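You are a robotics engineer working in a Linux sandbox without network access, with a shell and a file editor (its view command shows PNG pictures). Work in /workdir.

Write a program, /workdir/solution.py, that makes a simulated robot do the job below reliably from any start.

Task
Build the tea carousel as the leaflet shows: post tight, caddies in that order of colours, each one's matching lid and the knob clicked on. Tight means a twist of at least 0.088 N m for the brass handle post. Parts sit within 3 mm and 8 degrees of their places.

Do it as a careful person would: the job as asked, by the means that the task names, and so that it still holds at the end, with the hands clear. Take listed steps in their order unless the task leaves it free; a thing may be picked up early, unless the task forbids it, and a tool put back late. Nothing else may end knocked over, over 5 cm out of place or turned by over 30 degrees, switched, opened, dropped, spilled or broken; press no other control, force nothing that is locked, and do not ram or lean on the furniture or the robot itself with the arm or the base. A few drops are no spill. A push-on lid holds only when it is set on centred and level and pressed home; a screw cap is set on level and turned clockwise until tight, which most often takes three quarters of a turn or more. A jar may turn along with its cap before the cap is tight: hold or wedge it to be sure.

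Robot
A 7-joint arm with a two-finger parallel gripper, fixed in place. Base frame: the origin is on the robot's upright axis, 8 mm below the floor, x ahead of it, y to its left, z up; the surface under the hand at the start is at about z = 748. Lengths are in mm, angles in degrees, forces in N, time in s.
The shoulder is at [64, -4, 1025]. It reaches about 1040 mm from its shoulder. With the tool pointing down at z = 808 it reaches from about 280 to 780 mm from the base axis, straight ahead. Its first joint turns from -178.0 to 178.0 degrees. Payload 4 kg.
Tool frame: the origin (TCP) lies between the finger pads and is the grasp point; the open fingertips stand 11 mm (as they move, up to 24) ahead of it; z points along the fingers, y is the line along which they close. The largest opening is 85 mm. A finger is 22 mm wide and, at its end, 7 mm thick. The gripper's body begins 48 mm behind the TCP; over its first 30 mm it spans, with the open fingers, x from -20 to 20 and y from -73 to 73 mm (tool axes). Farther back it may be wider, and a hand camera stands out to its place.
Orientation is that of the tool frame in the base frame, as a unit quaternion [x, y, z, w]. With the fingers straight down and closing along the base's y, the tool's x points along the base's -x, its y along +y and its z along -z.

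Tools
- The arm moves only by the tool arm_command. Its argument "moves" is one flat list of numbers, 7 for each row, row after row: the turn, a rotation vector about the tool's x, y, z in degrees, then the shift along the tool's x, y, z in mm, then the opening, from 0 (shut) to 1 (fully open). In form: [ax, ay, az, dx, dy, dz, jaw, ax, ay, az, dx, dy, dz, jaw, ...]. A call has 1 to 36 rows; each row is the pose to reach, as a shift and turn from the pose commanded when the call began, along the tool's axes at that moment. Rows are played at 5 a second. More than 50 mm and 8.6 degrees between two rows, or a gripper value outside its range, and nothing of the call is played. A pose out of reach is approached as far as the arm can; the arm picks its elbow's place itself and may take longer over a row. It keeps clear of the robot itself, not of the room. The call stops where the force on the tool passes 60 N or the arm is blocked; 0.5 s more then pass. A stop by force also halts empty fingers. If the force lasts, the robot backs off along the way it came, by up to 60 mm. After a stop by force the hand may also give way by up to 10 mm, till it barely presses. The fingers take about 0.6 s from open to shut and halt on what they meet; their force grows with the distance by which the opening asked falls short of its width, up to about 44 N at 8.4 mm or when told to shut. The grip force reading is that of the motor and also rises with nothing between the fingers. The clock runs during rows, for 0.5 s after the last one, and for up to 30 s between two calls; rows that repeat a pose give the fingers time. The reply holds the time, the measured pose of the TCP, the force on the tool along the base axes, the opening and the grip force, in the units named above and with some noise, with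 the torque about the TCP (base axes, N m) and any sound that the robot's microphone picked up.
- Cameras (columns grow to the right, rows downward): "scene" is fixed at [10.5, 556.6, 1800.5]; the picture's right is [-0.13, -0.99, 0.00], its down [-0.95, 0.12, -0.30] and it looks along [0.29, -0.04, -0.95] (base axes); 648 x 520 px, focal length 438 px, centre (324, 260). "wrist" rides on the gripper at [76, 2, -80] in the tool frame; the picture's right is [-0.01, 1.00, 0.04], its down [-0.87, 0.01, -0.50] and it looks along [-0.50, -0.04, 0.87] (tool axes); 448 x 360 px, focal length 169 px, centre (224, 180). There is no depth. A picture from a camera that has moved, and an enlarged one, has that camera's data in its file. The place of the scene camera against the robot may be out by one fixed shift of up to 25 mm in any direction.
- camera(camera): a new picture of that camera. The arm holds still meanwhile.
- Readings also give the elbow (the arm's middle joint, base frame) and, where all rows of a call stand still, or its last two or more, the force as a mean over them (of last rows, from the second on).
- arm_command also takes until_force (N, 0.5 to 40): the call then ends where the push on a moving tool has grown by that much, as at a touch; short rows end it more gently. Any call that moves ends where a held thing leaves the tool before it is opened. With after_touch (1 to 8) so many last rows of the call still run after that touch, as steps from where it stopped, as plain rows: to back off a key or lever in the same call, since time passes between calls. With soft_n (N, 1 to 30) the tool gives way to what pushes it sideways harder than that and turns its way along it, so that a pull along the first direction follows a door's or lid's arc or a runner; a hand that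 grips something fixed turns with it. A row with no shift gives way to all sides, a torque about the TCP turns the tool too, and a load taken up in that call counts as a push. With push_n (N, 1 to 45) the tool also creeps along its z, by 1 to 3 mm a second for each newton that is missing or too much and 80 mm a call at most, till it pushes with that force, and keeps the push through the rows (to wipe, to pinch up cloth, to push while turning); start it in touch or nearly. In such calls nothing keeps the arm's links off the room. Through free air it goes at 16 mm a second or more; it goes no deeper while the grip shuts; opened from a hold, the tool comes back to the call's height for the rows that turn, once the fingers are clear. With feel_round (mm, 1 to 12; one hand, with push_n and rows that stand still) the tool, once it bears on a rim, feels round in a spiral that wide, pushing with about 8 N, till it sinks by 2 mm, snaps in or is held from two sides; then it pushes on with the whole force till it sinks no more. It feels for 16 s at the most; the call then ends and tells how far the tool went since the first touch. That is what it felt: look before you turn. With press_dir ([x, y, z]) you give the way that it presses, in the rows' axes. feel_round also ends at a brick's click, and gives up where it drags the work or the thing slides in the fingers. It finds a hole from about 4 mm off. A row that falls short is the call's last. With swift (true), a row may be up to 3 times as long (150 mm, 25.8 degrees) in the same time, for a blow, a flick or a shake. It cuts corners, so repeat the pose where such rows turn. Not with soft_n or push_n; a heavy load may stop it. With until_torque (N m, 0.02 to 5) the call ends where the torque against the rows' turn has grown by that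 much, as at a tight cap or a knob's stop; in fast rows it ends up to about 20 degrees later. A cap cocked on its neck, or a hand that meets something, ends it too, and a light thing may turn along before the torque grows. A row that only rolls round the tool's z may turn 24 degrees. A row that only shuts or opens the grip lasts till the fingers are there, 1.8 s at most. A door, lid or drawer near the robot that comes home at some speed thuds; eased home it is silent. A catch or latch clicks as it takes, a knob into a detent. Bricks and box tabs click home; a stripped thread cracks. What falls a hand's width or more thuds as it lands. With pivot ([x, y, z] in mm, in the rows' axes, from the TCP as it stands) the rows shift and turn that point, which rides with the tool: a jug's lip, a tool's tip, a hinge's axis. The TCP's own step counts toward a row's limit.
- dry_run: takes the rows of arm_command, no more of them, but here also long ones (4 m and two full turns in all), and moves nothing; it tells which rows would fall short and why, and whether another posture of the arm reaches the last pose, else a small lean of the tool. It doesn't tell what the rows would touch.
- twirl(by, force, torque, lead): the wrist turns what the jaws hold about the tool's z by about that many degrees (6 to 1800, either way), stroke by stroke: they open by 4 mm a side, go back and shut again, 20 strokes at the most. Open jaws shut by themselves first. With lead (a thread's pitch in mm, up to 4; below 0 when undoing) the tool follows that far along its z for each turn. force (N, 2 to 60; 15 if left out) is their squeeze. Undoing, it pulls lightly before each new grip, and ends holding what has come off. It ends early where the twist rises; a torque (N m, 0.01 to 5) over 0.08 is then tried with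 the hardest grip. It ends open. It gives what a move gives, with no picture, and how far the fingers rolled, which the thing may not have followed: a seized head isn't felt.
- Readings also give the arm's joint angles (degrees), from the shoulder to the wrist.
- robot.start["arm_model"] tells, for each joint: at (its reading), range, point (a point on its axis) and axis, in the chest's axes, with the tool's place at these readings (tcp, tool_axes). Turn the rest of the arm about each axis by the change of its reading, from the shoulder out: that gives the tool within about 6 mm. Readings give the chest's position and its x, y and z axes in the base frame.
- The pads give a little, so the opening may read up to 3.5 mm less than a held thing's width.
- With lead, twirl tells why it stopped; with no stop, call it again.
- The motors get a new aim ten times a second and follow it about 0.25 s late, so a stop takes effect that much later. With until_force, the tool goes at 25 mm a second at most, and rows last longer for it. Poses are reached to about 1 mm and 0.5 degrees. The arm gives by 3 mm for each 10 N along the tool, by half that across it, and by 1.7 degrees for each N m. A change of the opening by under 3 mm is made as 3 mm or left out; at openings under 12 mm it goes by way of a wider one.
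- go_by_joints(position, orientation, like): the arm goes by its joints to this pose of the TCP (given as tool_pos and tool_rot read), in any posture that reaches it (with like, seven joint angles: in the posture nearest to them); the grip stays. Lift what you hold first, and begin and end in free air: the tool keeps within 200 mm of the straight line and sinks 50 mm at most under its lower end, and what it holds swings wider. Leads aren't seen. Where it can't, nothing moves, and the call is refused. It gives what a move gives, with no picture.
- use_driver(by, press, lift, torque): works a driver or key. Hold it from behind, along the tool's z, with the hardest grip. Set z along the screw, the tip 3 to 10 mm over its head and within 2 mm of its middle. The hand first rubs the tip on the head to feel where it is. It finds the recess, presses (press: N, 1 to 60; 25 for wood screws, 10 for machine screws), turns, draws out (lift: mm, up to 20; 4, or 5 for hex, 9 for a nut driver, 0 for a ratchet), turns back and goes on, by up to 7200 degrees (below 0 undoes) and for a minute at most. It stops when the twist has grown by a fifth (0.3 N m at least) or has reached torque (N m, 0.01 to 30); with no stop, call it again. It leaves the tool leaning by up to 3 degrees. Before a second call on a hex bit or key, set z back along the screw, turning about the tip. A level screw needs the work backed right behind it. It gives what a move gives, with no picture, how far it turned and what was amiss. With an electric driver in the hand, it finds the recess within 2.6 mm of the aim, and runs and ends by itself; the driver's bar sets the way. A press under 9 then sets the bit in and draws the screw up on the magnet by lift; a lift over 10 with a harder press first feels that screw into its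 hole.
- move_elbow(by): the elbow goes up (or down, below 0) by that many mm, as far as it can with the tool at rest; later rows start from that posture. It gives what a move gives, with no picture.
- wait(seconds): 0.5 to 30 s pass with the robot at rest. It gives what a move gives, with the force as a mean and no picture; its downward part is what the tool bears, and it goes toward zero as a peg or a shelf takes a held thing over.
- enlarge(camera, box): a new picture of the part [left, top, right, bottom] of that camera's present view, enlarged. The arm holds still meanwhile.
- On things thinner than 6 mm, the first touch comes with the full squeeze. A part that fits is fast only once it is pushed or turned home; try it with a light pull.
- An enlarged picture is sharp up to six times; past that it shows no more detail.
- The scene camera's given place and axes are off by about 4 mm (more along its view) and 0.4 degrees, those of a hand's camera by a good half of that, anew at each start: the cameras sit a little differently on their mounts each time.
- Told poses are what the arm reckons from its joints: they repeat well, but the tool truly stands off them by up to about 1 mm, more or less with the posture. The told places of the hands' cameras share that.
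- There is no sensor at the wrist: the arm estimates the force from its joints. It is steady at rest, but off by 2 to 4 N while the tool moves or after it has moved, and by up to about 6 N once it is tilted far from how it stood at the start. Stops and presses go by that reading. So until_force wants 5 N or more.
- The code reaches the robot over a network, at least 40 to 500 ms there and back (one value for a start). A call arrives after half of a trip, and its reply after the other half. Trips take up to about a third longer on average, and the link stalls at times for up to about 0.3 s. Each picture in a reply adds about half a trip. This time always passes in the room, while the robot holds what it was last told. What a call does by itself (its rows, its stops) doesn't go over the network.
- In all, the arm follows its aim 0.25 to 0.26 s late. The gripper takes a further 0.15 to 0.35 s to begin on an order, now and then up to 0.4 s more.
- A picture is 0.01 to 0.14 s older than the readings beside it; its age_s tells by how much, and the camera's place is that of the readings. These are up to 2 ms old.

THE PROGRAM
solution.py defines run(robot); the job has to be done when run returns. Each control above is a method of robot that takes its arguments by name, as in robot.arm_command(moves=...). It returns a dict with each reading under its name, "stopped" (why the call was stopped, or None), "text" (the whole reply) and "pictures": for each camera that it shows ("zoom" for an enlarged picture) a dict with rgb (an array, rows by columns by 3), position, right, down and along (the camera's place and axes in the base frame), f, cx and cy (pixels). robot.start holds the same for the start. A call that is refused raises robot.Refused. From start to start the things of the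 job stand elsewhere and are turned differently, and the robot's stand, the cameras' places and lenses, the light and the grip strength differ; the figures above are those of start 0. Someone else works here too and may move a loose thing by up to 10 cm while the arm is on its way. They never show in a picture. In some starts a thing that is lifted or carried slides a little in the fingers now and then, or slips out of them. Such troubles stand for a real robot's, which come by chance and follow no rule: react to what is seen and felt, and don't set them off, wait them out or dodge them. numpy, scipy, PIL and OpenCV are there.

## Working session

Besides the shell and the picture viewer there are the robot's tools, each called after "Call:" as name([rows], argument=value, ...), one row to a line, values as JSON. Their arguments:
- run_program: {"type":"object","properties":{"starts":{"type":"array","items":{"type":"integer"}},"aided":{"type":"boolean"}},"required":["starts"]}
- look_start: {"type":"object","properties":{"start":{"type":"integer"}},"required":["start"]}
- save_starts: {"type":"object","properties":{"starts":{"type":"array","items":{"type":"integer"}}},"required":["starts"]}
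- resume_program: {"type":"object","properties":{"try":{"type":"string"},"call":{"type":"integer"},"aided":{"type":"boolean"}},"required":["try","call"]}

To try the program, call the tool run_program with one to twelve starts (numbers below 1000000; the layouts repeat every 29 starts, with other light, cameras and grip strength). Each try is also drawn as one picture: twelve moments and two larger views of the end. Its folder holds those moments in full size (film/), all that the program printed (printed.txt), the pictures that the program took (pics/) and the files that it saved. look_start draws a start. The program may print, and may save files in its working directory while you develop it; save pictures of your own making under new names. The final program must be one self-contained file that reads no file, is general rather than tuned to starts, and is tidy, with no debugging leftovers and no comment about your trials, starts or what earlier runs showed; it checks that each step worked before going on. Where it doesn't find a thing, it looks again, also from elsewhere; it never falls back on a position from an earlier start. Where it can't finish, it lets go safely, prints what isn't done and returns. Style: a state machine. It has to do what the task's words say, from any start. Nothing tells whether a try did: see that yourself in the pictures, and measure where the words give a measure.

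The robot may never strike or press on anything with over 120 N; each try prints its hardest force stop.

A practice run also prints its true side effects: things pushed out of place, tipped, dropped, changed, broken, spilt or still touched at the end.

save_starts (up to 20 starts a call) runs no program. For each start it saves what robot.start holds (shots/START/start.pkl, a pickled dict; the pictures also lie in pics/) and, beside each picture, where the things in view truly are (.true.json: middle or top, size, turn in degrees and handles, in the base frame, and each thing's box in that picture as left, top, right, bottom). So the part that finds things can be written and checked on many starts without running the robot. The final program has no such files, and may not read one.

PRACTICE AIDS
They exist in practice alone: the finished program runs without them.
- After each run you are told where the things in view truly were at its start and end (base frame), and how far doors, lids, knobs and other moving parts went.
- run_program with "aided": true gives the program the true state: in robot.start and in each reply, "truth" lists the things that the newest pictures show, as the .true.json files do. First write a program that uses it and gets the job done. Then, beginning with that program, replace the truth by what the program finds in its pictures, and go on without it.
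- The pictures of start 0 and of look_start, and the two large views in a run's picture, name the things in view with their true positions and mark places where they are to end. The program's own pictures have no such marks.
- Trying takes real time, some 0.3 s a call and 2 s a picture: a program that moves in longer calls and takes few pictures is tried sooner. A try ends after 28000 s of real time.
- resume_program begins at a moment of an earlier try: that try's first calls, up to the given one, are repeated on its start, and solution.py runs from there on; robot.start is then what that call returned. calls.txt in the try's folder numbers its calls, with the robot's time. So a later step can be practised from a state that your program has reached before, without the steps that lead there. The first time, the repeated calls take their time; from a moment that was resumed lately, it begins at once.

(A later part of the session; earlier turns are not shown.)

```bash
cd /workdir && cat build.py && cat src/a_base.py && cat src/b_arm.py
```

```text
import sys,glob
parts=[open(f).read() for f in sorted(glob.glob('/workdir/src/*.py'))]
if len(sys.argv)>1:
    parts+= [open('/workdir/exp/dev.py').read()]+[open(f).read() for f in sys.argv[1:]]
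open('/workdir/solution.py','w').write(''.join(parts).rstrip()+'\n')
"""Builds the tea carousel: a state machine that looks, grips, sets and checks part by part.

Lengths are in mm, angles in degrees, forces in N; places are in the robot's base frame.
"""
from copy import copy
from dataclasses import dataclass, field, replace
from itertools import combinations, product

import cv2
import numpy as np
from scipy import ndimage
from scipy.optimize import least_squares, linear_sum_assignment
from scipy.spatial.transform import Rotation

UP = np.array([0.0, 0.0, 1.0])


class Setback(Exception):
    """A step did not work out; the state machine may look again and repeat it."""


# ---------------------------------------------------------------- geometry

def unit(v):
    v = np.asarray(v, float)
    return v / np.maximum(np.linalg.norm(v, axis=-1, keepdims=True), 1e-12)


def length(v):
    return float(np.linalg.norm(v))


def flat(v):
    return np.array([v[0], v[1], 0.0])


def wrap(angle):
    return (angle + 180.0) % 360.0 - 180.0


def compass(angle):
    """The level unit vector(s) at this azimuth."""
    a = np.radians(angle)
    return np.stack([np.cos(a), np.sin(a), np.zeros_like(a)], -1)


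def azimuth(v):
    return float(np.degrees(np.arctan2(v[1], v[0])))


def angle_between(a, b):
    return float(np.degrees(np.arccos(np.clip(unit(a) @ unit(b), -1, 1))))


def turn(vector):
    """The rotation matrix of a rotation vector in degrees."""
    return cv2.Rodrigues(np.radians(np.asarray(vector, float)))[0]


def turn_vector(matrix):
    return Rotation.from_matrix(matrix).as_rotvec(degrees=True)


def swing(a, b):
    """The shortest rotation vector that takes direction a to direction b."""
    axis = np.cross(a, b)
    if length(axis) < 1e-9:
        axis = across(a)[0]
    return unit(axis) * angle_between(a, b)


def across(axis):
    """Two unit vectors that make a right-handed frame with this axis."""
    seed = np.array([1.0, 0, 0]) if abs(axis[2]) > 0.7 else UP
    first = unit(seed - axis * (seed @ axis))
    return first, np.cross(axis, first)


@dataclass
class Pose:
    """A frame: its origin and the matrix whose columns are its axes."""
    p: np.ndarray
    R: np.ndarray

    def outward(self, points):
        return np.asarray(points, float) @ self.R.T + self.p

    def inward(self, points):
        return (np.asarray(points, float) - self.p) @ self.R

    def shifted(self, by):
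        return Pose(self.p + by, self.R)

    def raised(self, by):
        return self.shifted(UP * by)

    def at_height(self, z):
        return self.raised(z - self.p[2])

    def turned(self, vector, about):
        R = turn(vector)
        return Pose(about + R @ (self.p - about), R @ self.R)


def attitude(heading, lean=(0.0, 0.0, 0.0)):
    """Tool axes: fingers down, the camera's side toward heading, then leant by a rotation vector."""
    x = compass(heading)
    return turn(lean) @ np.column_stack([x, np.cross(-UP, x), -UP])


def heading_and_lean(R):
    lean = swing(-UP, R[:, 2])
    return azimuth(turn(-lean) @ R[:, 0]), lean


# ---------------------------------------------------------------- the arm

FULL_OPENING = 85.0
ROW_SHIFT, ROW_TURN, MOST_ROWS = 45.0, 8.0, 36


class Arm:
    """Moves of the tool in the base frame, and a reckoning of what the arm can reach."""

    def __init__(self, robot):
        self.robot = robot
        self.reading = robot.start
        self.jaw = FULL_OPENING
        model = robot.start["arm_model"]
        points = np.array(model["point"]) + robot.start["chest position"]
        tcp = np.array(model["tcp"]) + robot.start["chest position"]
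        self.shoulder = np.array([points[0][0], points[0][1], points[1][2]])
        self.upper = length(points[3] - points[1])
        self.fore = length(points[5] - points[3])
        self.hand = length(tcp - points[5])

    @property
    def pose(self):
        return Pose(np.array(self.reading["tool_pos"], float),
                    Rotation.from_quat(self.reading["tool_rot"]).as_matrix())

    @property
    def width(self):
        return float(self.reading["gripper_width"])

    @property
    def force(self):
        return np.array(self.reading.get("mean force", self.reading["force"]), float)

    def call(self, control, **arguments):
        self.reading = getattr(self.robot, control)(**arguments)
        return self.reading

    def bearing(self, point):
        return azimuth(point - self.shoulder)

    def wrist(self, pose):
        return pose.p - pose.R[:, 2] * self.hand

    def joints(self, pose):
        """Rough joint angles for this pose with the elbow up, or None where it is too far."""
        to_wrist = self.wrist(pose) - self.shoulder
        span = length(to_wrist)
        if not abs(self.upper - self.fore) < span < self.upper + self.fore:
            return None
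        out = unit(flat(to_wrist))
        side = np.array([-out[1], out[0], 0.0])
        at_shoulder = np.arccos((self.upper ** 2 + span ** 2 - self.fore ** 2) / (2 * self.upper * span))
        at_elbow = np.arccos((span ** 2 - self.upper ** 2 - self.fore ** 2) / (2 * self.upper * self.fore))
        pitch = np.arccos(to_wrist[2] / span) - at_shoulder
        forearm = out * np.sin(pitch + at_elbow) + UP * np.cos(pitch + at_elbow)
        under = out * np.cos(pitch + at_elbow) - UP * np.sin(pitch + at_elbow)
        x, y, z = pose.R.T
        twist = np.arctan2(z @ side, z @ under)
        hinge = side * np.cos(twist) - under * np.sin(twist)
        bend = np.arccos(np.clip(z @ forearm, -1, 1))
        roll = np.arctan2(x @ hinge, -y @ hinge)
        return np.degrees([np.arctan2(out[1], out[0]), pitch, 0.0, at_elbow, -twist, bend, roll])

    def strain(self, pose):
        """0 for an easy pose, more near the arm's limits, infinite beyond them."""
        q = self.joints(pose)
        if q is None or not (13 < q[3] < 138 and 12 < q[5] < 112 and abs(q[4]) < 140 and abs(q[6]) < 165):
            return np.inf
        return (max(0, 35 - q[3]) / 15 + max(0, 30 - q[5]) / 15 + max(0, q[5] - 100) / 15
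                + max(0, abs(q[4]) - 90) / 40 + max(0, abs(q[6]) - 140) / 25)

    def between(self, a, b, shift=ROW_SHIFT, spin=ROW_TURN):
        """Poses from a (left out) to b on a straight line, never rolling through the wrist's stop."""
        (head_a, lean_a), (head_b, lean_b) = heading_and_lean(a.R), heading_and_lean(b.R)
        roll = wrap(head_b - head_a)

        def path(shares):
            return [Pose(a.p + (b.p - a.p) * t, attitude(head_a + roll * t, lean_a + (lean_b - lean_a) * t))
                    for t in shares]

        wrist = np.unwrap([q[6] for q in map(self.joints, path(np.linspace(0, 1, 13))) if q is not None], period=360)
        if len(wrist) and abs(wrist[-1]) > 180:
            roll -= 360 * np.sign(wrist[-1])
        tipped = length(lean_b - lean_a)
        rows = max(length(b.p - a.p) / shift, (np.hypot(roll, tipped) + 0.4 * min(abs(roll), tipped)) / spin)
        steps = [0.3] if rows <= 0.3 else [0.3, 0.3] if rows <= 0.6 else [0.4, *[1.0] * int(np.ceil(rows - 0.8)), 0.4]
        return path(np.cumsum(steps) / np.sum(steps))

    def rows(self, poses, jaws=None):
        start = self.pose
        jaws = [self.jaw] * len(poses) if jaws is None else jaws
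        return [float(v) for pose, jaw in zip(poses, jaws)
                for v in (*turn_vector(start.R.T @ pose.R), *start.inward(pose.p), jaw / FULL_OPENING)]

    def move(self, *goals, shift=ROW_SHIFT, spin=ROW_TURN, **options):
        """Goes through these poses; gives the reason of a stop, or None."""
        poses, last = [], self.pose
        for goal in goals:
            poses += self.between(last, goal, shift, spin)
            last = goal
        poses.append(last)
        for first in range(0, len(poses), MOST_ROWS):
            reply = self.call("arm_command", moves=self.rows(poses[first:first + MOST_ROWS]), **options)
            if reply["stopped"]:
                return reply["stopped"]
        return None

    def stay(self, count=2, **options):
        return self.call("arm_command", moves=[0, 0, 0, 0, 0, 0, self.jaw / FULL_OPENING] * count, **options)

    def set_jaw(self, opening):
        self.jaw = float(np.clip(opening, 0, FULL_OPENING))
        return self.stay(3)
```

```bash
cd /workdir && cat src/c_shapes.py
```

```text
# ---------------------------------------------------------------- shapes of the parts and of the hand

class Lathe:
    """A turned shape, given by its section: corners (radius, height), anticlockwise."""

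    CELL, RIM = 0.25, 12.0

    def __init__(self, *section, skin=(), faint=()):
        self.section = np.array(section, float)
        self.skin = skin    # the sides of the section that show the part's own colour
        self.faint = faint  # the corners that make no clear edge in a picture
        self.radius, self.height = self.section.max(0)
        size = (np.array([self.height + 2 * self.RIM, self.radius + self.RIM]) / self.CELL).astype(int)
        solid = np.zeros(size, np.uint8)
        cv2.fillPoly(solid, [np.round((self.section + [0, self.RIM]) / self.CELL).astype(np.int32)], 1)
        depth = np.maximum(ndimage.distance_transform_edt(solid) - 1, 0)
        self.field = (ndimage.distance_transform_edt(1 - solid) - depth) * self.CELL

    def distance(self, points):
        """The distance of points from the surface, below 0 inside."""
        r, h = np.hypot(points[..., 0], points[..., 1]), points[..., 2]
        near_r = np.minimum(r, self.radius + self.RIM - 1)
        near_h = np.clip(h, 1 - self.RIM, self.height + self.RIM - 1)
        cell = ((near_h + self.RIM) / self.CELL + 0.5).astype(int), (near_r / self.CELL + 0.5).astype(int)
        return self.field[cell] + np.hypot(r - near_r, h - near_h)

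    def sides(self):
        return zip(self.section, np.roll(self.section, -1, 0))

    def outline(self, eye, spacing):
        """Points and tangents of the creases and of the silhouette as seen from eye."""
        points, tangents = [], []
        for index, ((r, h), (r2, h2)) in enumerate(self.sides()):
            if r > 0 and index not in self.faint:
                angles = np.linspace(0, 360, int(max(12, 2 * np.pi * r / spacing)), endpoint=False)
                points.append(compass(angles) * r + UP * h)
                tangents.append(compass(angles + 90))
            if h2 - h > 2 and r > 0:
                cosine = (r + (r - r2) / (h2 - h) * (h - eye[2])) / max(np.hypot(*eye[:2]), 1e-6)
                if abs(cosine) < 1:
                    steps = np.linspace(0.12, 0.88, int(max(2, (h2 - h) / spacing)))[:, None]
                    for out in compass(azimuth(eye) + np.degrees(np.arccos(cosine)) * np.array([1, -1])):
                        run = out * (r2 - r) + UP * (h2 - h)
                        points.append(out * r + UP * h + steps * run)
                        tangents.append(np.tile(unit(run), (len(steps), 1)))
        return np.vstack(points), np.vstack(tangents)

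    def surface(self, sides):
        """Points spread over these sides of the section, and the normals there."""
        points, normals = [], []
        out = compass(np.arange(0.0, 360.0, 12.0))
        for index, (a, b) in enumerate(self.sides()):
            if index in sides:
                along = unit(b - a)
                for t in np.linspace(0.2, 0.8, int(np.clip(length(b - a) / 4, 2, 6))):
                    r, h = a + (b - a) * t
                    points.append(out * r + UP * h)
                    normals.append(out * along[1] - UP * along[0])
        return np.vstack(points), np.vstack(normals)


# The kit's proportions. Its size is measured at each start.
SHAPES = {
    "foot": Lathe((0, 0), (70, 0), (70, 15.5), (68, 18), (5, 18), (5, 73), (3.6, 73.5), (4, 84.5), (3, 86), (0, 86),
                  skin=(3,), faint=(6, 7)),
    "bearing": Lathe((5.7, 0), (26, 0), (26, 8), (6.95, 8), (5.7, 6.8), skin=(0, 2)),
    "turntable": Lathe((5.4, 0), (92, 0), (92, 8), (15, 8), (15, 44), (5.7, 44), skin=(2,)),
    "ring": Lathe((22.6, 8), (25.7, 8), (25.7, 22), (23.8, 22), (22.6, 20.6), faint=(0, 1)),
    "post": Lathe((5.3, 0), (14, 0), (14, 15), (12, 15), (10, 20), (9.8, 70), (4.2, 70), (4.1, 79), (3.1, 80), (0, 80),
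                  (0, 14.5), (4.3, 14.5), (4.3, 1.1), skin=(1, 4), faint=(4,)),
    "knob": Lathe((5, 0), (13, 0), (13, 10.5), (17, 16), (17, 25), (11, 31), (0, 31), (0, 11), (5, 11),
                  skin=(1, 3, 4, 5)),
    "caddy": Lathe((0, 0), (22, 0), (22.2, 23.7), (22.2, 40), (22, 50), (20.5, 50), (20.5, 60), (19.5, 60),
                   (19.5, 54), (0, 54), skin=(0, 1, 3), faint=(8,)),
    "lid": Lathe((21, 0), (23, 0), (23, 13.5), (21, 15.5), (0, 15.5), (0, 11), (21, 11), skin=(1, 3, 5)),
}
RING_CIRCLE = 62.0


@dataclass(eq=False)
class Part:
    """One part of the kit. Its frame has its origin in the middle of its underside and z along its axis."""
    kind: str
    pose: Pose
    size: float
    colour: str = ""
    quality: float = 0.0

    @property
    def name(self):
        return f"{self.colour} {self.kind}".strip()

    @property
    def shape(self):
        return SHAPES[self.kind]

    @property
    def axis(self):
        return self.pose.R[:, 2]

    @property
    def tilt(self):
        return angle_between(self.axis, UP)

    @property
    def radius(self):
        return self.shape.radius * self.size

    @property
    def height(self):
        return self.shape.height * self.size

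    @property
    def extent(self):
        return float(np.hypot(self.radius, self.height / 2))

    @property
    def middle(self):
        return self.on_axis(self.shape.height / 2)

    @property
    def lowest(self):
        r, h = self.shape.section.T * self.size
        return float(self.pose.p[2] + np.min(h * self.axis[2] - r * np.hypot(*self.axis[:2])))

    def on_axis(self, height):
        return self.pose.p + self.axis * height * self.size

    def hull(self):
        """Points spread over the part's outside."""
        out = compass(np.arange(0.0, 360.0, 20.0))
        return self.pose.outward(np.vstack([origin + out * r + UP * h for shape, origin in self.pieces()
                                            for r, h in shape.section if r > 0]) * self.size)

    def at(self, pose):
        return replace(self, pose=pose)

    def pieces(self):
        """The turned shapes that make up the part, each with its origin in the part's unscaled frame."""
        yield self.shape, np.zeros(3)
        if self.kind == "turntable":
            for out in compass(np.arange(6) * 60.0):
                yield SHAPES["ring"], out * RING_CIRCLE

    def distance(self, points):
        own = self.pose.inward(points) / self.size
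        return np.min([shape.distance(own - origin) for shape, origin in self.pieces()], 0) * self.size

    def hides(self, points, eye):
        """Which points lie behind this part as seen from eye."""
        ways = unit(eye - points)
        nearest = np.sum((self.middle - points) * ways, 1)
        miss = np.linalg.norm(points + ways * np.maximum(nearest, 0)[:, None] - self.middle, axis=1)
        hidden = np.zeros(len(points), bool)
        live = np.flatnonzero(miss < self.extent + 1)
        gone = np.maximum(nearest - self.extent, 0.8)
        for step in range(40):
            if not len(live):
                break
            gap = self.distance(points[live] + ways[live] * gone[live, None])
            hidden[live[gap < -0.3]] = True
            gone[live] += np.maximum(gap + 0.6, 0.6 + 0.15 * step)
            live = live[(gap >= -0.3) & (gone[live] < nearest[live] + self.extent)]
        return hidden

    def in_sight(self, points, view, others):
        seen = view.covers(points)
        for thing in (self, *others, *view.blinds):
            seen[seen] = ~thing.hides(points[seen], view.pose.p)
        return seen

    def outline(self, view, others=(), spacing=2.0):
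        """Points and tangents of the edges that this view shows."""
        eye = self.pose.inward(view.pose.p) / self.size
        found = [(origin, *shape.outline(eye - origin, spacing)) for shape, origin in self.pieces()]
        points = self.pose.outward(np.vstack([origin + p for origin, p, _ in found]) * self.size)
        tangents = np.vstack([t for _, _, t in found]) @ self.pose.R.T
        seen = self.in_sight(points, view, others)
        return points[seen], tangents[seen]

    def skin(self, view, others=(), sides=None):
        """Points of the coloured surface that this view shows."""
        points, normals = self.shape.surface(sides or self.shape.skin)
        points, normals = self.pose.outward(points * self.size), normals @ self.pose.R.T
        points = points[np.sum(unit(view.pose.p - points) * normals, 1) > 0.12]
        return points[self.in_sight(points, view, others)]


def fingertip(opening):
    """How far the fingertips stand ahead of the TCP; they swing on 57 mm links."""
    return float(np.sqrt(57.15 ** 2 - (opening / 2 - 5.8) ** 2) - 32.8)


def hand_boxes(opening):
    """The hand as boxes (low corner, high corner) in the tool frame; the first two are the pads."""
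    y, tip = opening / 2, fingertip(opening)
    finger = [((-11, y, tip - 38), (11, y + 7, tip)),
              ((-8, y + 7, tip - 42), (8, y + 13, tip - 7)),
              ((-15, y + 1, tip - 55), (15, y + 15, tip - 38)),
              ((-18, y + 1, -70), (18, y + 32, tip - 46)),
              ((-18, 0, -97), (18, min(74, y + 58), -58))]
    boxes = []
    for low, high in finger:
        boxes += [(low, high), ((low[0], -high[1], low[2]), (high[0], -low[1], high[2]))]
    boxes += [((-20, -y - 10, -100), (20, y + 10, -49)),
              ((-38, -38, -310), (38, 38, -100)),
              ((-62, -20, -122), (-30, 20, -85)),
              ((64, -15, -120), (102, 15, -82)),
              ((35, -52, -172), (82, 52, -140))]
    return np.array(boxes, float)


@dataclass
class HandShadow:
    """The fingers as something that hides points from the wrist camera."""
    pose: Pose
    opening: float
    margin: float

    def hides(self, points, eye):
        boxes = hand_boxes(self.opening)[:11]
        start = self.pose.inward(eye)
        ways = (self.pose.inward(points) - start)[:, None] + 1e-9
        a, b = (boxes[:, 0] - self.margin - start) / ways, (boxes[:, 1] + self.margin - start) / ways
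        enter, leave = np.minimum(a, b).max(2), np.maximum(a, b).min(2)
        return np.any((enter < leave) & (enter < 1) & (leave > 0), 1)
```

```bash
cd /workdir && cat src/d_view.py src/e_eye.py
```

```text
# ---------------------------------------------------------------- pictures

def sample(image, pixels):
    """The image's values at these (column, row) places."""
    grid = np.asarray(pixels, np.float32).reshape(-1, 2)
    count = len(grid)
    padded = np.zeros((-(-max(count, 1) // 1024) * 1024, 2), np.float32)
    padded[:count] = grid
    values = cv2.remap(image, padded.reshape(-1, 1024, 2), None, cv2.INTER_LINEAR, borderMode=cv2.BORDER_REPLICATE)
    return values.reshape(-1, *image.shape[2:])[:count].reshape(*np.shape(pixels)[:-1], *image.shape[2:])


class View:
    """A picture with its pinhole camera, whose axes are right, down and along."""

    def __init__(self, rgb, pose, focal, centre, blinds=()):
        self.rgb, self.pose, self.focal, self.blinds = np.asarray(rgb, np.float32), pose, focal, blinds
        self.centre = np.asarray(centre, float)
        self.span = np.array(self.rgb.shape[1::-1])
        log = np.log(cv2.GaussianBlur(self.rgb, (0, 0), 0.7) + 25.0)
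        self.tones = cv2.transform(log, np.array([[0.35, 0.45, 0.2], [1.0, -1.0, 0.0], [0.35, 0.35, -0.7]]))
        smooth = cv2.blur(self.tones, (1, 5))[::4]
        rise = np.linalg.norm(smooth[:, 2:] - smooth[:, :-2], axis=2) / 2
        self.grain = max(0.003, 2.8 * float(np.percentile(rise[rise > 0] if rise.any() else rise, 25)))

    @classmethod
    def of(cls, picture):
        axes = np.column_stack([picture["right"], picture["down"], picture["along"]])
        pose = Pose(np.array(picture["position"], float), Rotation.from_matrix(axes).as_matrix())
        return cls(picture["rgb"], pose, picture["f"], (picture["cx"] - 0.5, picture["cy"] - 0.5))

    def project(self, points):
        own = self.pose.inward(points)
        return own[..., :2] / np.maximum(own[..., 2:], 1e-3) * self.focal + self.centre

    def covers(self, points, border=3):
        pixels = self.project(points)
        return np.all((pixels > border) & (pixels < self.span - 1 - border), -1)

    def rays(self, pixels):
        level = (np.asarray(pixels, float) - self.centre) / self.focal
        return np.concatenate([level, np.ones_like(level[..., :1])], -1) @ self.pose.R.T

    def ground(self, pixels, z):
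        rays = self.rays(pixels)
        return self.pose.p + rays * (z - self.pose.p[2]) / np.minimum(rays[..., 2:], -1e-3)

    def box_round(self, points):
        """The box to enlarge so that it shows these points, six times at the most."""
        pixels = np.clip(self.project(points), 0, self.span)
        low, high = pixels.min(0), pixels.max(0)
        half = self.span / 2 * np.clip(np.max((high - low) / self.span), 1 / 6, 1)
        middle = np.clip((low + high) / 2, half, self.span - half)
        return [float(v) for v in (*(middle - half), *(middle + half))]

    def pixel_size(self, point):
        return float(self.pose.inward(point)[2] / self.focal)

    def normals(self, points, tangents):
        along = unit(self.project(points + 0.1 * tangents) - self.project(points))
        return np.column_stack([-along[:, 1], along[:, 0]])

    def edges_near(self, pixels, normals, reach, most=8):
        """For each pixel, the offsets along its normal of the clearest edges that run its way, and their weights."""
        offsets = np.arange(-reach - 2, reach + 3.0)
        along = np.column_stack([normals[:, 1], -normals[:, 0]])
        lines = pixels[:, None] + offsets[:, None] * normals[:, None]
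        strips = np.array([sample(self.tones, lines + along[:, None] * t) for t in (-2.4, -1.2, 0, 1.2, 2.4)])
        mean = strips.mean(0)
        rise = np.linalg.norm(mean[:, 2:] - mean[:, :-2], axis=2) / 2
        askew = np.linalg.norm(strips[4] - strips[0], axis=2)[:, 2:-2] / 4.8
        left, mid, right = rise[:, :-2], rise[:, 1:-1], rise[:, 2:]
        weight = np.clip((mid - self.grain) / (mid + self.grain), 0, 1) * (mid > left) * (mid >= right)
        weight *= np.clip(1.6 - 2.0 * askew / (mid + 1e-6), 0, 1)
        place = offsets[2:-2] + 0.5 * (left - right) / np.minimum(left - 2 * mid + right, -1e-9) * (weight > 0)
        best = np.argsort(-weight, 1)[:, :most]
        return np.take_along_axis(place, best, 1), np.take_along_axis(weight, best, 1)


class Trace:
    """A part's expected edges in a view, with the picture's edges near them."""

    def __init__(self, part, view, others, reach, pivot):
        self.view = view
        self.pixel = view.pixel_size(part.middle)
        self.points, tangents = part.outline(view, others, max(part.extent / 22, 3 * self.pixel))
        if len(self.points) < 12:
            raise Setback(f"the {part.name} is out of sight")
        self.pixels, self.normals = view.project(self.points), view.normals(self.points, tangents)
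        self.offsets, self.weights = view.edges_near(self.pixels, self.normals, int(reach / self.pixel) + 3)
        by_shift = np.column_stack([np.sum((view.project(self.points + 0.01 * e) - self.pixels) * self.normals, 1)
                                    for e in np.eye(3)]) / 0.01
        self.slopes = np.hstack([by_shift, np.radians(np.cross(self.points - pivot, by_shift))])

    def agreement(self, changes, blur):
        """For changes of pose (shift, turn), how well each picture edge lies on its expected edge."""
        misses = self.offsets - (changes @ self.slopes.T)[..., None]
        return self.weights * np.maximum(0, 1 - (misses / (2.2 * max(0.7, blur / self.pixel))) ** 2) ** 2

    def pairs(self, change, blur):
        """The offset and weight of the best picture edge for each expected edge."""
        agreement = self.agreement(change, blur)
        best = np.arange(len(agreement)), agreement.argmax(1)
        return self.offsets[best], agreement[best]


def fit(part, views, shift, lean, spin=0.0, others=()):
    """The part moved so that its edges lie on those of the views.

    shift (one value or three), lean and spin tell how unsure its pose is beforehand.
    """
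    spread = np.maximum([*np.broadcast_to(shift, 3), lean, lean, spin if part.tilt < 40 else lean], 1e-4)
    chance = np.random.default_rng(0)
    moved = np.zeros(6)
    doubt = float(spread[:3].max() + np.radians(spread[3:].max()) * part.extent * 0.7)
    for share in (1.0, 0.4, 0.12, 0.0):
        traces = [Trace(part, view, others, 2.2 * share * doubt + 0.5, part.middle) for view in views]
        change, blur = np.zeros(6), 0.25 * share * doubt
        if share * doubt > 0.3:
            cloud = chance.normal(size=(300, 6)) * spread * max(share, 0.3)
            cloud[0] = 0
            for _ in range(5):
                merit = np.mean([t.agreement(cloud, blur).max(2).mean(1) for t in traces], 0)
                merit -= 0.002 * np.sum(((cloud + moved) / spread) ** 2, 1)
                elite = cloud[np.argsort(-merit)[:24]]
                mixes = chance.normal(size=(200, len(elite))) / np.sqrt(len(elite))
                cloud = np.vstack([elite, elite[chance.integers(8, size=200)] + 0.7 * mixes @ (elite - elite.mean(0))])
                blur *= 0.75
            change = cloud[0]
        for _ in range(6):
            matrix, pull = np.diag(4 / spread ** 2), -4 * moved / spread ** 2
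            for trace in traces:
                offsets, weights = trace.pairs(change, blur)
                matrix = matrix + trace.slopes.T @ (trace.slopes * weights[:, None])
                pull = pull + trace.slopes.T @ (offsets * weights)
            change, blur = np.linalg.solve(matrix, pull), blur * 0.8
        moved += change
        part = part.at(part.pose.turned(change[3:], part.middle).shifted(change[:3]))
        part.quality = float(np.mean([t.pairs(change, 0.15)[1].mean() for t in traces]))
    return part


class HandCamera:
    """Close pictures from the wrist camera, with its measured mounting error taken out."""

    def __init__(self, arm):
        self.arm = arm
        self.plain = View.of(arm.robot.camera(camera="wrist")["pictures"]["wrist"])
        self.told = Pose(arm.pose.inward(self.plain.pose.p), arm.pose.R.T @ self.plain.pose.R)
        self.error = np.zeros(6)

    def place(self, tool, error=None):
        error = self.error if error is None else error
        return Pose(tool.outward(self.told.p + error[:3]), tool.R @ turn(error[3:]) @ self.told.R)

    def foresee(self, tool, opening):
        """What the camera would cover from this pose of the tool (a view with no new picture)."""
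        view = copy(self.plain)
        view.pose, view.blinds = self.place(tool), (HandShadow(tool, opening, 1.5),)
        return view

    def picture(self, points=None, margin=0.0):
        """A picture enlarged round these points, or the whole picture."""
        whole = self.foresee(self.arm.pose, self.arm.width)
        if points is None:
            picture = self.arm.robot.camera(camera="wrist")["pictures"]["wrist"]
        else:
            around = np.reshape(points, (-1, 1, 3)) + margin * np.vstack([np.eye(3), -np.eye(3)]) @ whole.pose.R.T
            box = whole.box_round(around.reshape(-1, 3))
            picture = self.arm.robot.enlarge(camera="wrist", box=box)["pictures"]["zoom"]
        view = View.of(picture)
        view.pose, view.blinds = whole.pose, whole.blinds
        return view

    def calibrate(self, shots):
        """Finds the mounting error and the kit's size from (tool pose, view, fitted part) of one level part at rest.

        Gives the part, and how far the views still disagree.
        """
        matches = []
        for tool, view, part in shots:
            trace = Trace(part, view, (), 1.0, part.middle)
            offsets, weights = trace.pairs(np.zeros(6), 0.2)
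            level = (trace.points - part.pose.p) @ turn(swing(part.axis, UP)).T / part.size
            matches.append((tool, copy(view), level, trace.pixels + trace.normals * offsets[:, None], trace.normals,
                            np.sqrt(weights / max(weights.sum(), 1.0)) * trace.pixel))

        def misses(x):
            found = []
            for tool, view, level, pixels, normals, weights in matches:
                view.pose = self.place(tool, x[:6])
                points = x[6:9] + level @ turn([*x[10:], 0]).T * x[9]
                found.append(np.sum((view.project(points) - pixels) * normals, 1) * weights)
            return np.concatenate(found)

        def with_prior(x):
            return np.concatenate([misses(x) / 0.06, x[:3] / 3.0, x[3:6] / 0.6, [(x[9] - 1) / 0.1], x[10:] / 0.1])

        part = shots[-1][2]
        x = least_squares(with_prior, [*self.error, *part.pose.p, part.size, 0, 0], x_scale="jac").x
        self.error = x[:6]
        return replace(part, pose=Pose(x[6:9], np.eye(3)), size=float(x[9])), length(misses(x)) / np.sqrt(len(shots))
```

```bash
cd /workdir && cat exp/dev.py exp/h.py tmp/lib.py tmp/lg tmp/pv.py; ls runs shots shots/0 shots/0/pics
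```

```text
import json, pickle, time, traceback
DEV_MODEL={'at': [46.62, 15.32, -1.07, 87.85, 0.19, 76.88, 132.27], 'range': [[-175.0, 175.0], [-126.0, 126.0], [-175.0, 175.0], [2.0, 145.0], [-175.0, 175.0], [-117.0, 117.0], [-175.0, 175.0]], 'point': [[60.0, 0.0, -128.4], [63.9, -3.7, 0.0], [106.7, 32.3, 202.9], [140.2, 77.0, 405.8], [272.0, 231.5, 358.4], [341.2, 307.9, 334.2], [340.8, 308.1, 166.8]], 'axis': [[0.0, 0.0, 1.0], [-0.7269, 0.6868, 0.0], [-0.1815, -0.1921, -0.9645], [-0.7391, 0.6735, 0.005], [-0.655, -0.7205, 0.2278], [-0.7397, 0.673, 0.0018], [0.0019, -0.0006, 1.0]], 'slides': [False, False, False, False, False, False, False], 'tcp': [340.5, 308.2, 24.7], 'tool_axes': [[-1.0, 0.0005, 0.0019], [0.0005, 1.0, 0.0006], [-0.0019, 0.0006, -1.0]]}
class Spy:
    """dev only: logs every call"""
    def __init__(s, robot):
        s.r=robot; s.start=robot.start; s.Refused=robot.Refused; s.n=0; s.log=open('log.txt','w'); s.last=robot.start; s.meta={}
        s.start.setdefault('arm_model',DEV_MODEL); s.truth={}; s.note(s.start)
    def note(s,r):
        for t in r.get('truth',[]) or []: s.truth[t['name']]=t
    def say(s,*a):
        print('#',*a,file=s.log,flush=True)
    def __getattr__(s,name):
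        f=getattr(s.r,name)
        def g(**k):
            try: r=f(**k)
            except s.Refused as e:
                s.n+=1; print(s.n,name,'REFUSED',e,file=s.log,flush=True); raise
            s.n+=1; s.note(r)
            kk={a:(len(b)//7 if a=='moves' else (np.round(b,2).tolist() if not isinstance(b,(str,bool)) else b)) for a,b in k.items()}
            if 'tool_pos' in r:
                s.last=r
                extra=[l for l in r['text'].split('\n') if l.split(':')[0] not in ('t','tool_pos','tool_rot','force','mean force','moment','gripper_width','gripper_force','joint angles','elbow','chest position','chest axes',"joints allow a turn about the tool's z of")]
                print(s.n,name[:5],kk,'t',r['t'],'p',r['tool_pos'],'F',r.get('mean force',r['force']),'M',r['moment'],'w',r['gripper_width'],r['gripper_force'],'q',[round(q) for q in r['joint angles']],extra or '',file=s.log,flush=True)
            elif r['pictures']:
                s.meta[s.n]=dict(cam=k['camera'],pos=s.last['tool_pos'],rot=s.last['tool_rot'],w=s.last['gripper_width'],truth=r.get('truth'))
                json.dump(s.meta,open('meta.json','w'))
                print(s.n,name,kk,file=s.log,flush=True)
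            else: print(s.n,name,kk,r['text'],file=s.log,flush=True)
            return r
        return g
class X:
    def __init__(s,robot):
        s.robot=Spy(robot); s.arm=Arm(s.robot); s.arm.jaw=s.arm.width; s.eye=HandCamera(s.arm); s.s=.942; s.say=s.robot.say
        s.eye.error=np.r_[0.7,-3.67,-3.87,s.eye.told.R@[0.13,0.98,-0.81]]
    def part(s,kind,xy,z=756.5): return Part(kind,Pose(np.array([*xy,z],float),np.eye(3)),s.s)
    def go(s,g,z=930):
        a=s.arm; a.move(a.pose.at_height(max(z,a.pose.p[2])),g.at_height(max(z,g.p[2])),g); a.move(g)
    def see(s,p,shift=2.5,lean=1,spin=0,others=(),m=8):
        q=fit(p,[s.eye.picture(p.hull(),m)],shift,lean,spin,others); s.say('see',q.name,q.pose.p.round(2),'tilt',round(q.tilt,2),'az',round(azimuth(q.pose.R[:,0]),1),'q',round(q.quality,2),'moved',(q.middle-p.middle).round(1)); return q
    def pick(s,p,R,h,d,depth,z=900,**k):
        a=s.arm; G=lambda p:Pose(p.on_axis(h)-R[:,2]*(fingertip(d*s.s)-depth),R)
        a.jaw=d*s.s+12; s.go(G(p).shifted(-R[:,2]*45),z); p=s.see(p,**k)
        a.move(G(p).shifted(-R[:,2]*25)); a.move(G(p),until_force=10); a.move(G(p)); a.set_jaw(0)
        s.rel=Pose(a.pose.inward(p.pose.p),a.pose.R.T@p.pose.R); s.h=p
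        a.move(a.pose.raised(30),shift=15); a.stay(); return s.inhand()
    def held(s): a=s.arm.pose; return s.h.at(Pose(a.outward(s.rel.p),a.R@s.rel.R))
    def inhand(s):
        p=s.see(s.held(),1.5,2); a=s.arm.pose; s.rel=Pose(a.inward(p.pose.p),a.R.T@p.pose.R); s.say('rel',s.rel.p.round(2),s.rel.R[:,2].round(3)); return p
    def tool(s,pt,R):
        R=turn(swing(R@s.rel.R[:,2],UP))@R; return Pose(pt-R@s.rel.p,R)
    def tr(s,*names):
        s.robot.camera(camera='scene')
        for n,t in s.robot.truth.items():
            if any(k in n for k in names): s.say('truth',t)
import glob,json,os,sys,pickle
for f in sorted(glob.glob('/workdir/src/*.py')): exec(compile(open(f).read(),f,'exec'))
from PIL import Image
def load_pic(f):
    d=json.load(open(f[:-4]+'.json')); d={k:np.array(v) if isinstance(v,list) else v for k,v in d.items()}
    d['rgb']=np.array(Image.open(f).convert('RGB')); d['file']=f; return d
def load_run(d):
    d=glob.glob(f'/workdir/runs/{d}*')[0]
    meta=json.load(open(d+'/meta.json')); fs=[f for f in sorted(glob.glob(d+'/pics/*.png'),key=lambda f:int(os.path.basename(f).split('_')[0])) if not os.path.basename(f).startswith('000')]
    out=[]
    for (n,m),f in zip(meta.items(),fs[-len(meta):]):
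        p=load_pic(f); p.update(n=int(n),cam=m['cam'],tool=Pose(np.array(m['pos']),Rotation.from_quat(m['rot']).as_matrix()),w=m['w'],truth={t['name']:t for t in m['truth'] or []}); out.append(p)
    return out
def montage(ims,cols,out):
    w=max(i.shape[1] for i in ims);h=max(i.shape[0] for i in ims)
    m=np.zeros((h*((len(ims)+cols-1)//cols),w*cols,3),np.uint8)
    for k,i in enumerate(ims): m[(k//cols)*h:(k//cols)*h+i.shape[0],(k%cols)*w:(k%cols)*w+i.shape[1]]=i if i.ndim==3 else i[...,None]
    Image.fromarray(m).save('/workdir/tmp/'+out)
def draw(view,parts,others=(),k=2,crop=None,names=False,spacing=1.5):
    im=cv2.resize(np.clip(view.rgb,0,255).astype('u1'),None,fx=k,fy=k,interpolation=cv2.INTER_CUBIC if k>=1 else cv2.INTER_AREA)
    for p in parts:
        pts,_=p.outline(view,[o for o in others if o is not p],max(spacing,3*view.pixel_size(p.middle)/k))
        for u in (view.project(pts)+.5)*k-.5:
            x,y=np.round(u).astype(int); im[y:y+1+(k>=2),x:x+1+(k>=2)]=(255,0,255) if p.colour!='red' else (0,255,255)
        if names:
            u=(view.project(p.middle)*k).astype(int); cv2.putText(im,f'{p.name} {p.quality:.2f}',(int(u[0])-40,int(u[1])),0,.4,(0,255,0))
    return im
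def upright(kind,c,s,colour=''):
    return Part(kind,Pose(np.array(c,float)-UP*SHAPES[kind].height*s/2,np.eye(3)),s,colour)
#!/bin/bash
# usage: lg [run-prefix]  : compact log
d=$(ls -d /workdir/runs/$1* | tail -1)
grep -v ' enlarge \| camera ' $d/log.txt | sed -e "s/ arm_c {'moves': / m/" -e "s/'//g" -e 's/, /,/g' -e 's/  */ /g'
exec(open('/workdir/tmp/lib.py').read())
# usage: pv.py run cols [call numbers | -N for last N]
P=load_run(sys.argv[1]); ns=[int(a) for a in sys.argv[3:]]
P=[p for p in P if p['cam']=='wrist'][ns[0]:] if ns[0]<0 else [p for p in P if p['n'] in ns]
ims=[]
for p in P:
    im=p['rgb'].copy(); cv2.putText(im,str(p['n']),(4,16),0,.6,(0,255,0),2); ims.append(im)
montage(ims,int(sys.argv[2]),'a.png')
runs:
002_start0
003_start0
004_start0
005_start0
006_start0
007_start0
008_start0
009_start0
010_start0

shots:
0
1
10
11
12
13
15
2
3
4
5
6
7
8
9

shots/0:
pics
start.pkl

shots/0/pics:
000_scene.json
000_scene.png
000_scene.true.json
000_wrist.json
000_wrist.png
000_wrist.true.json
```

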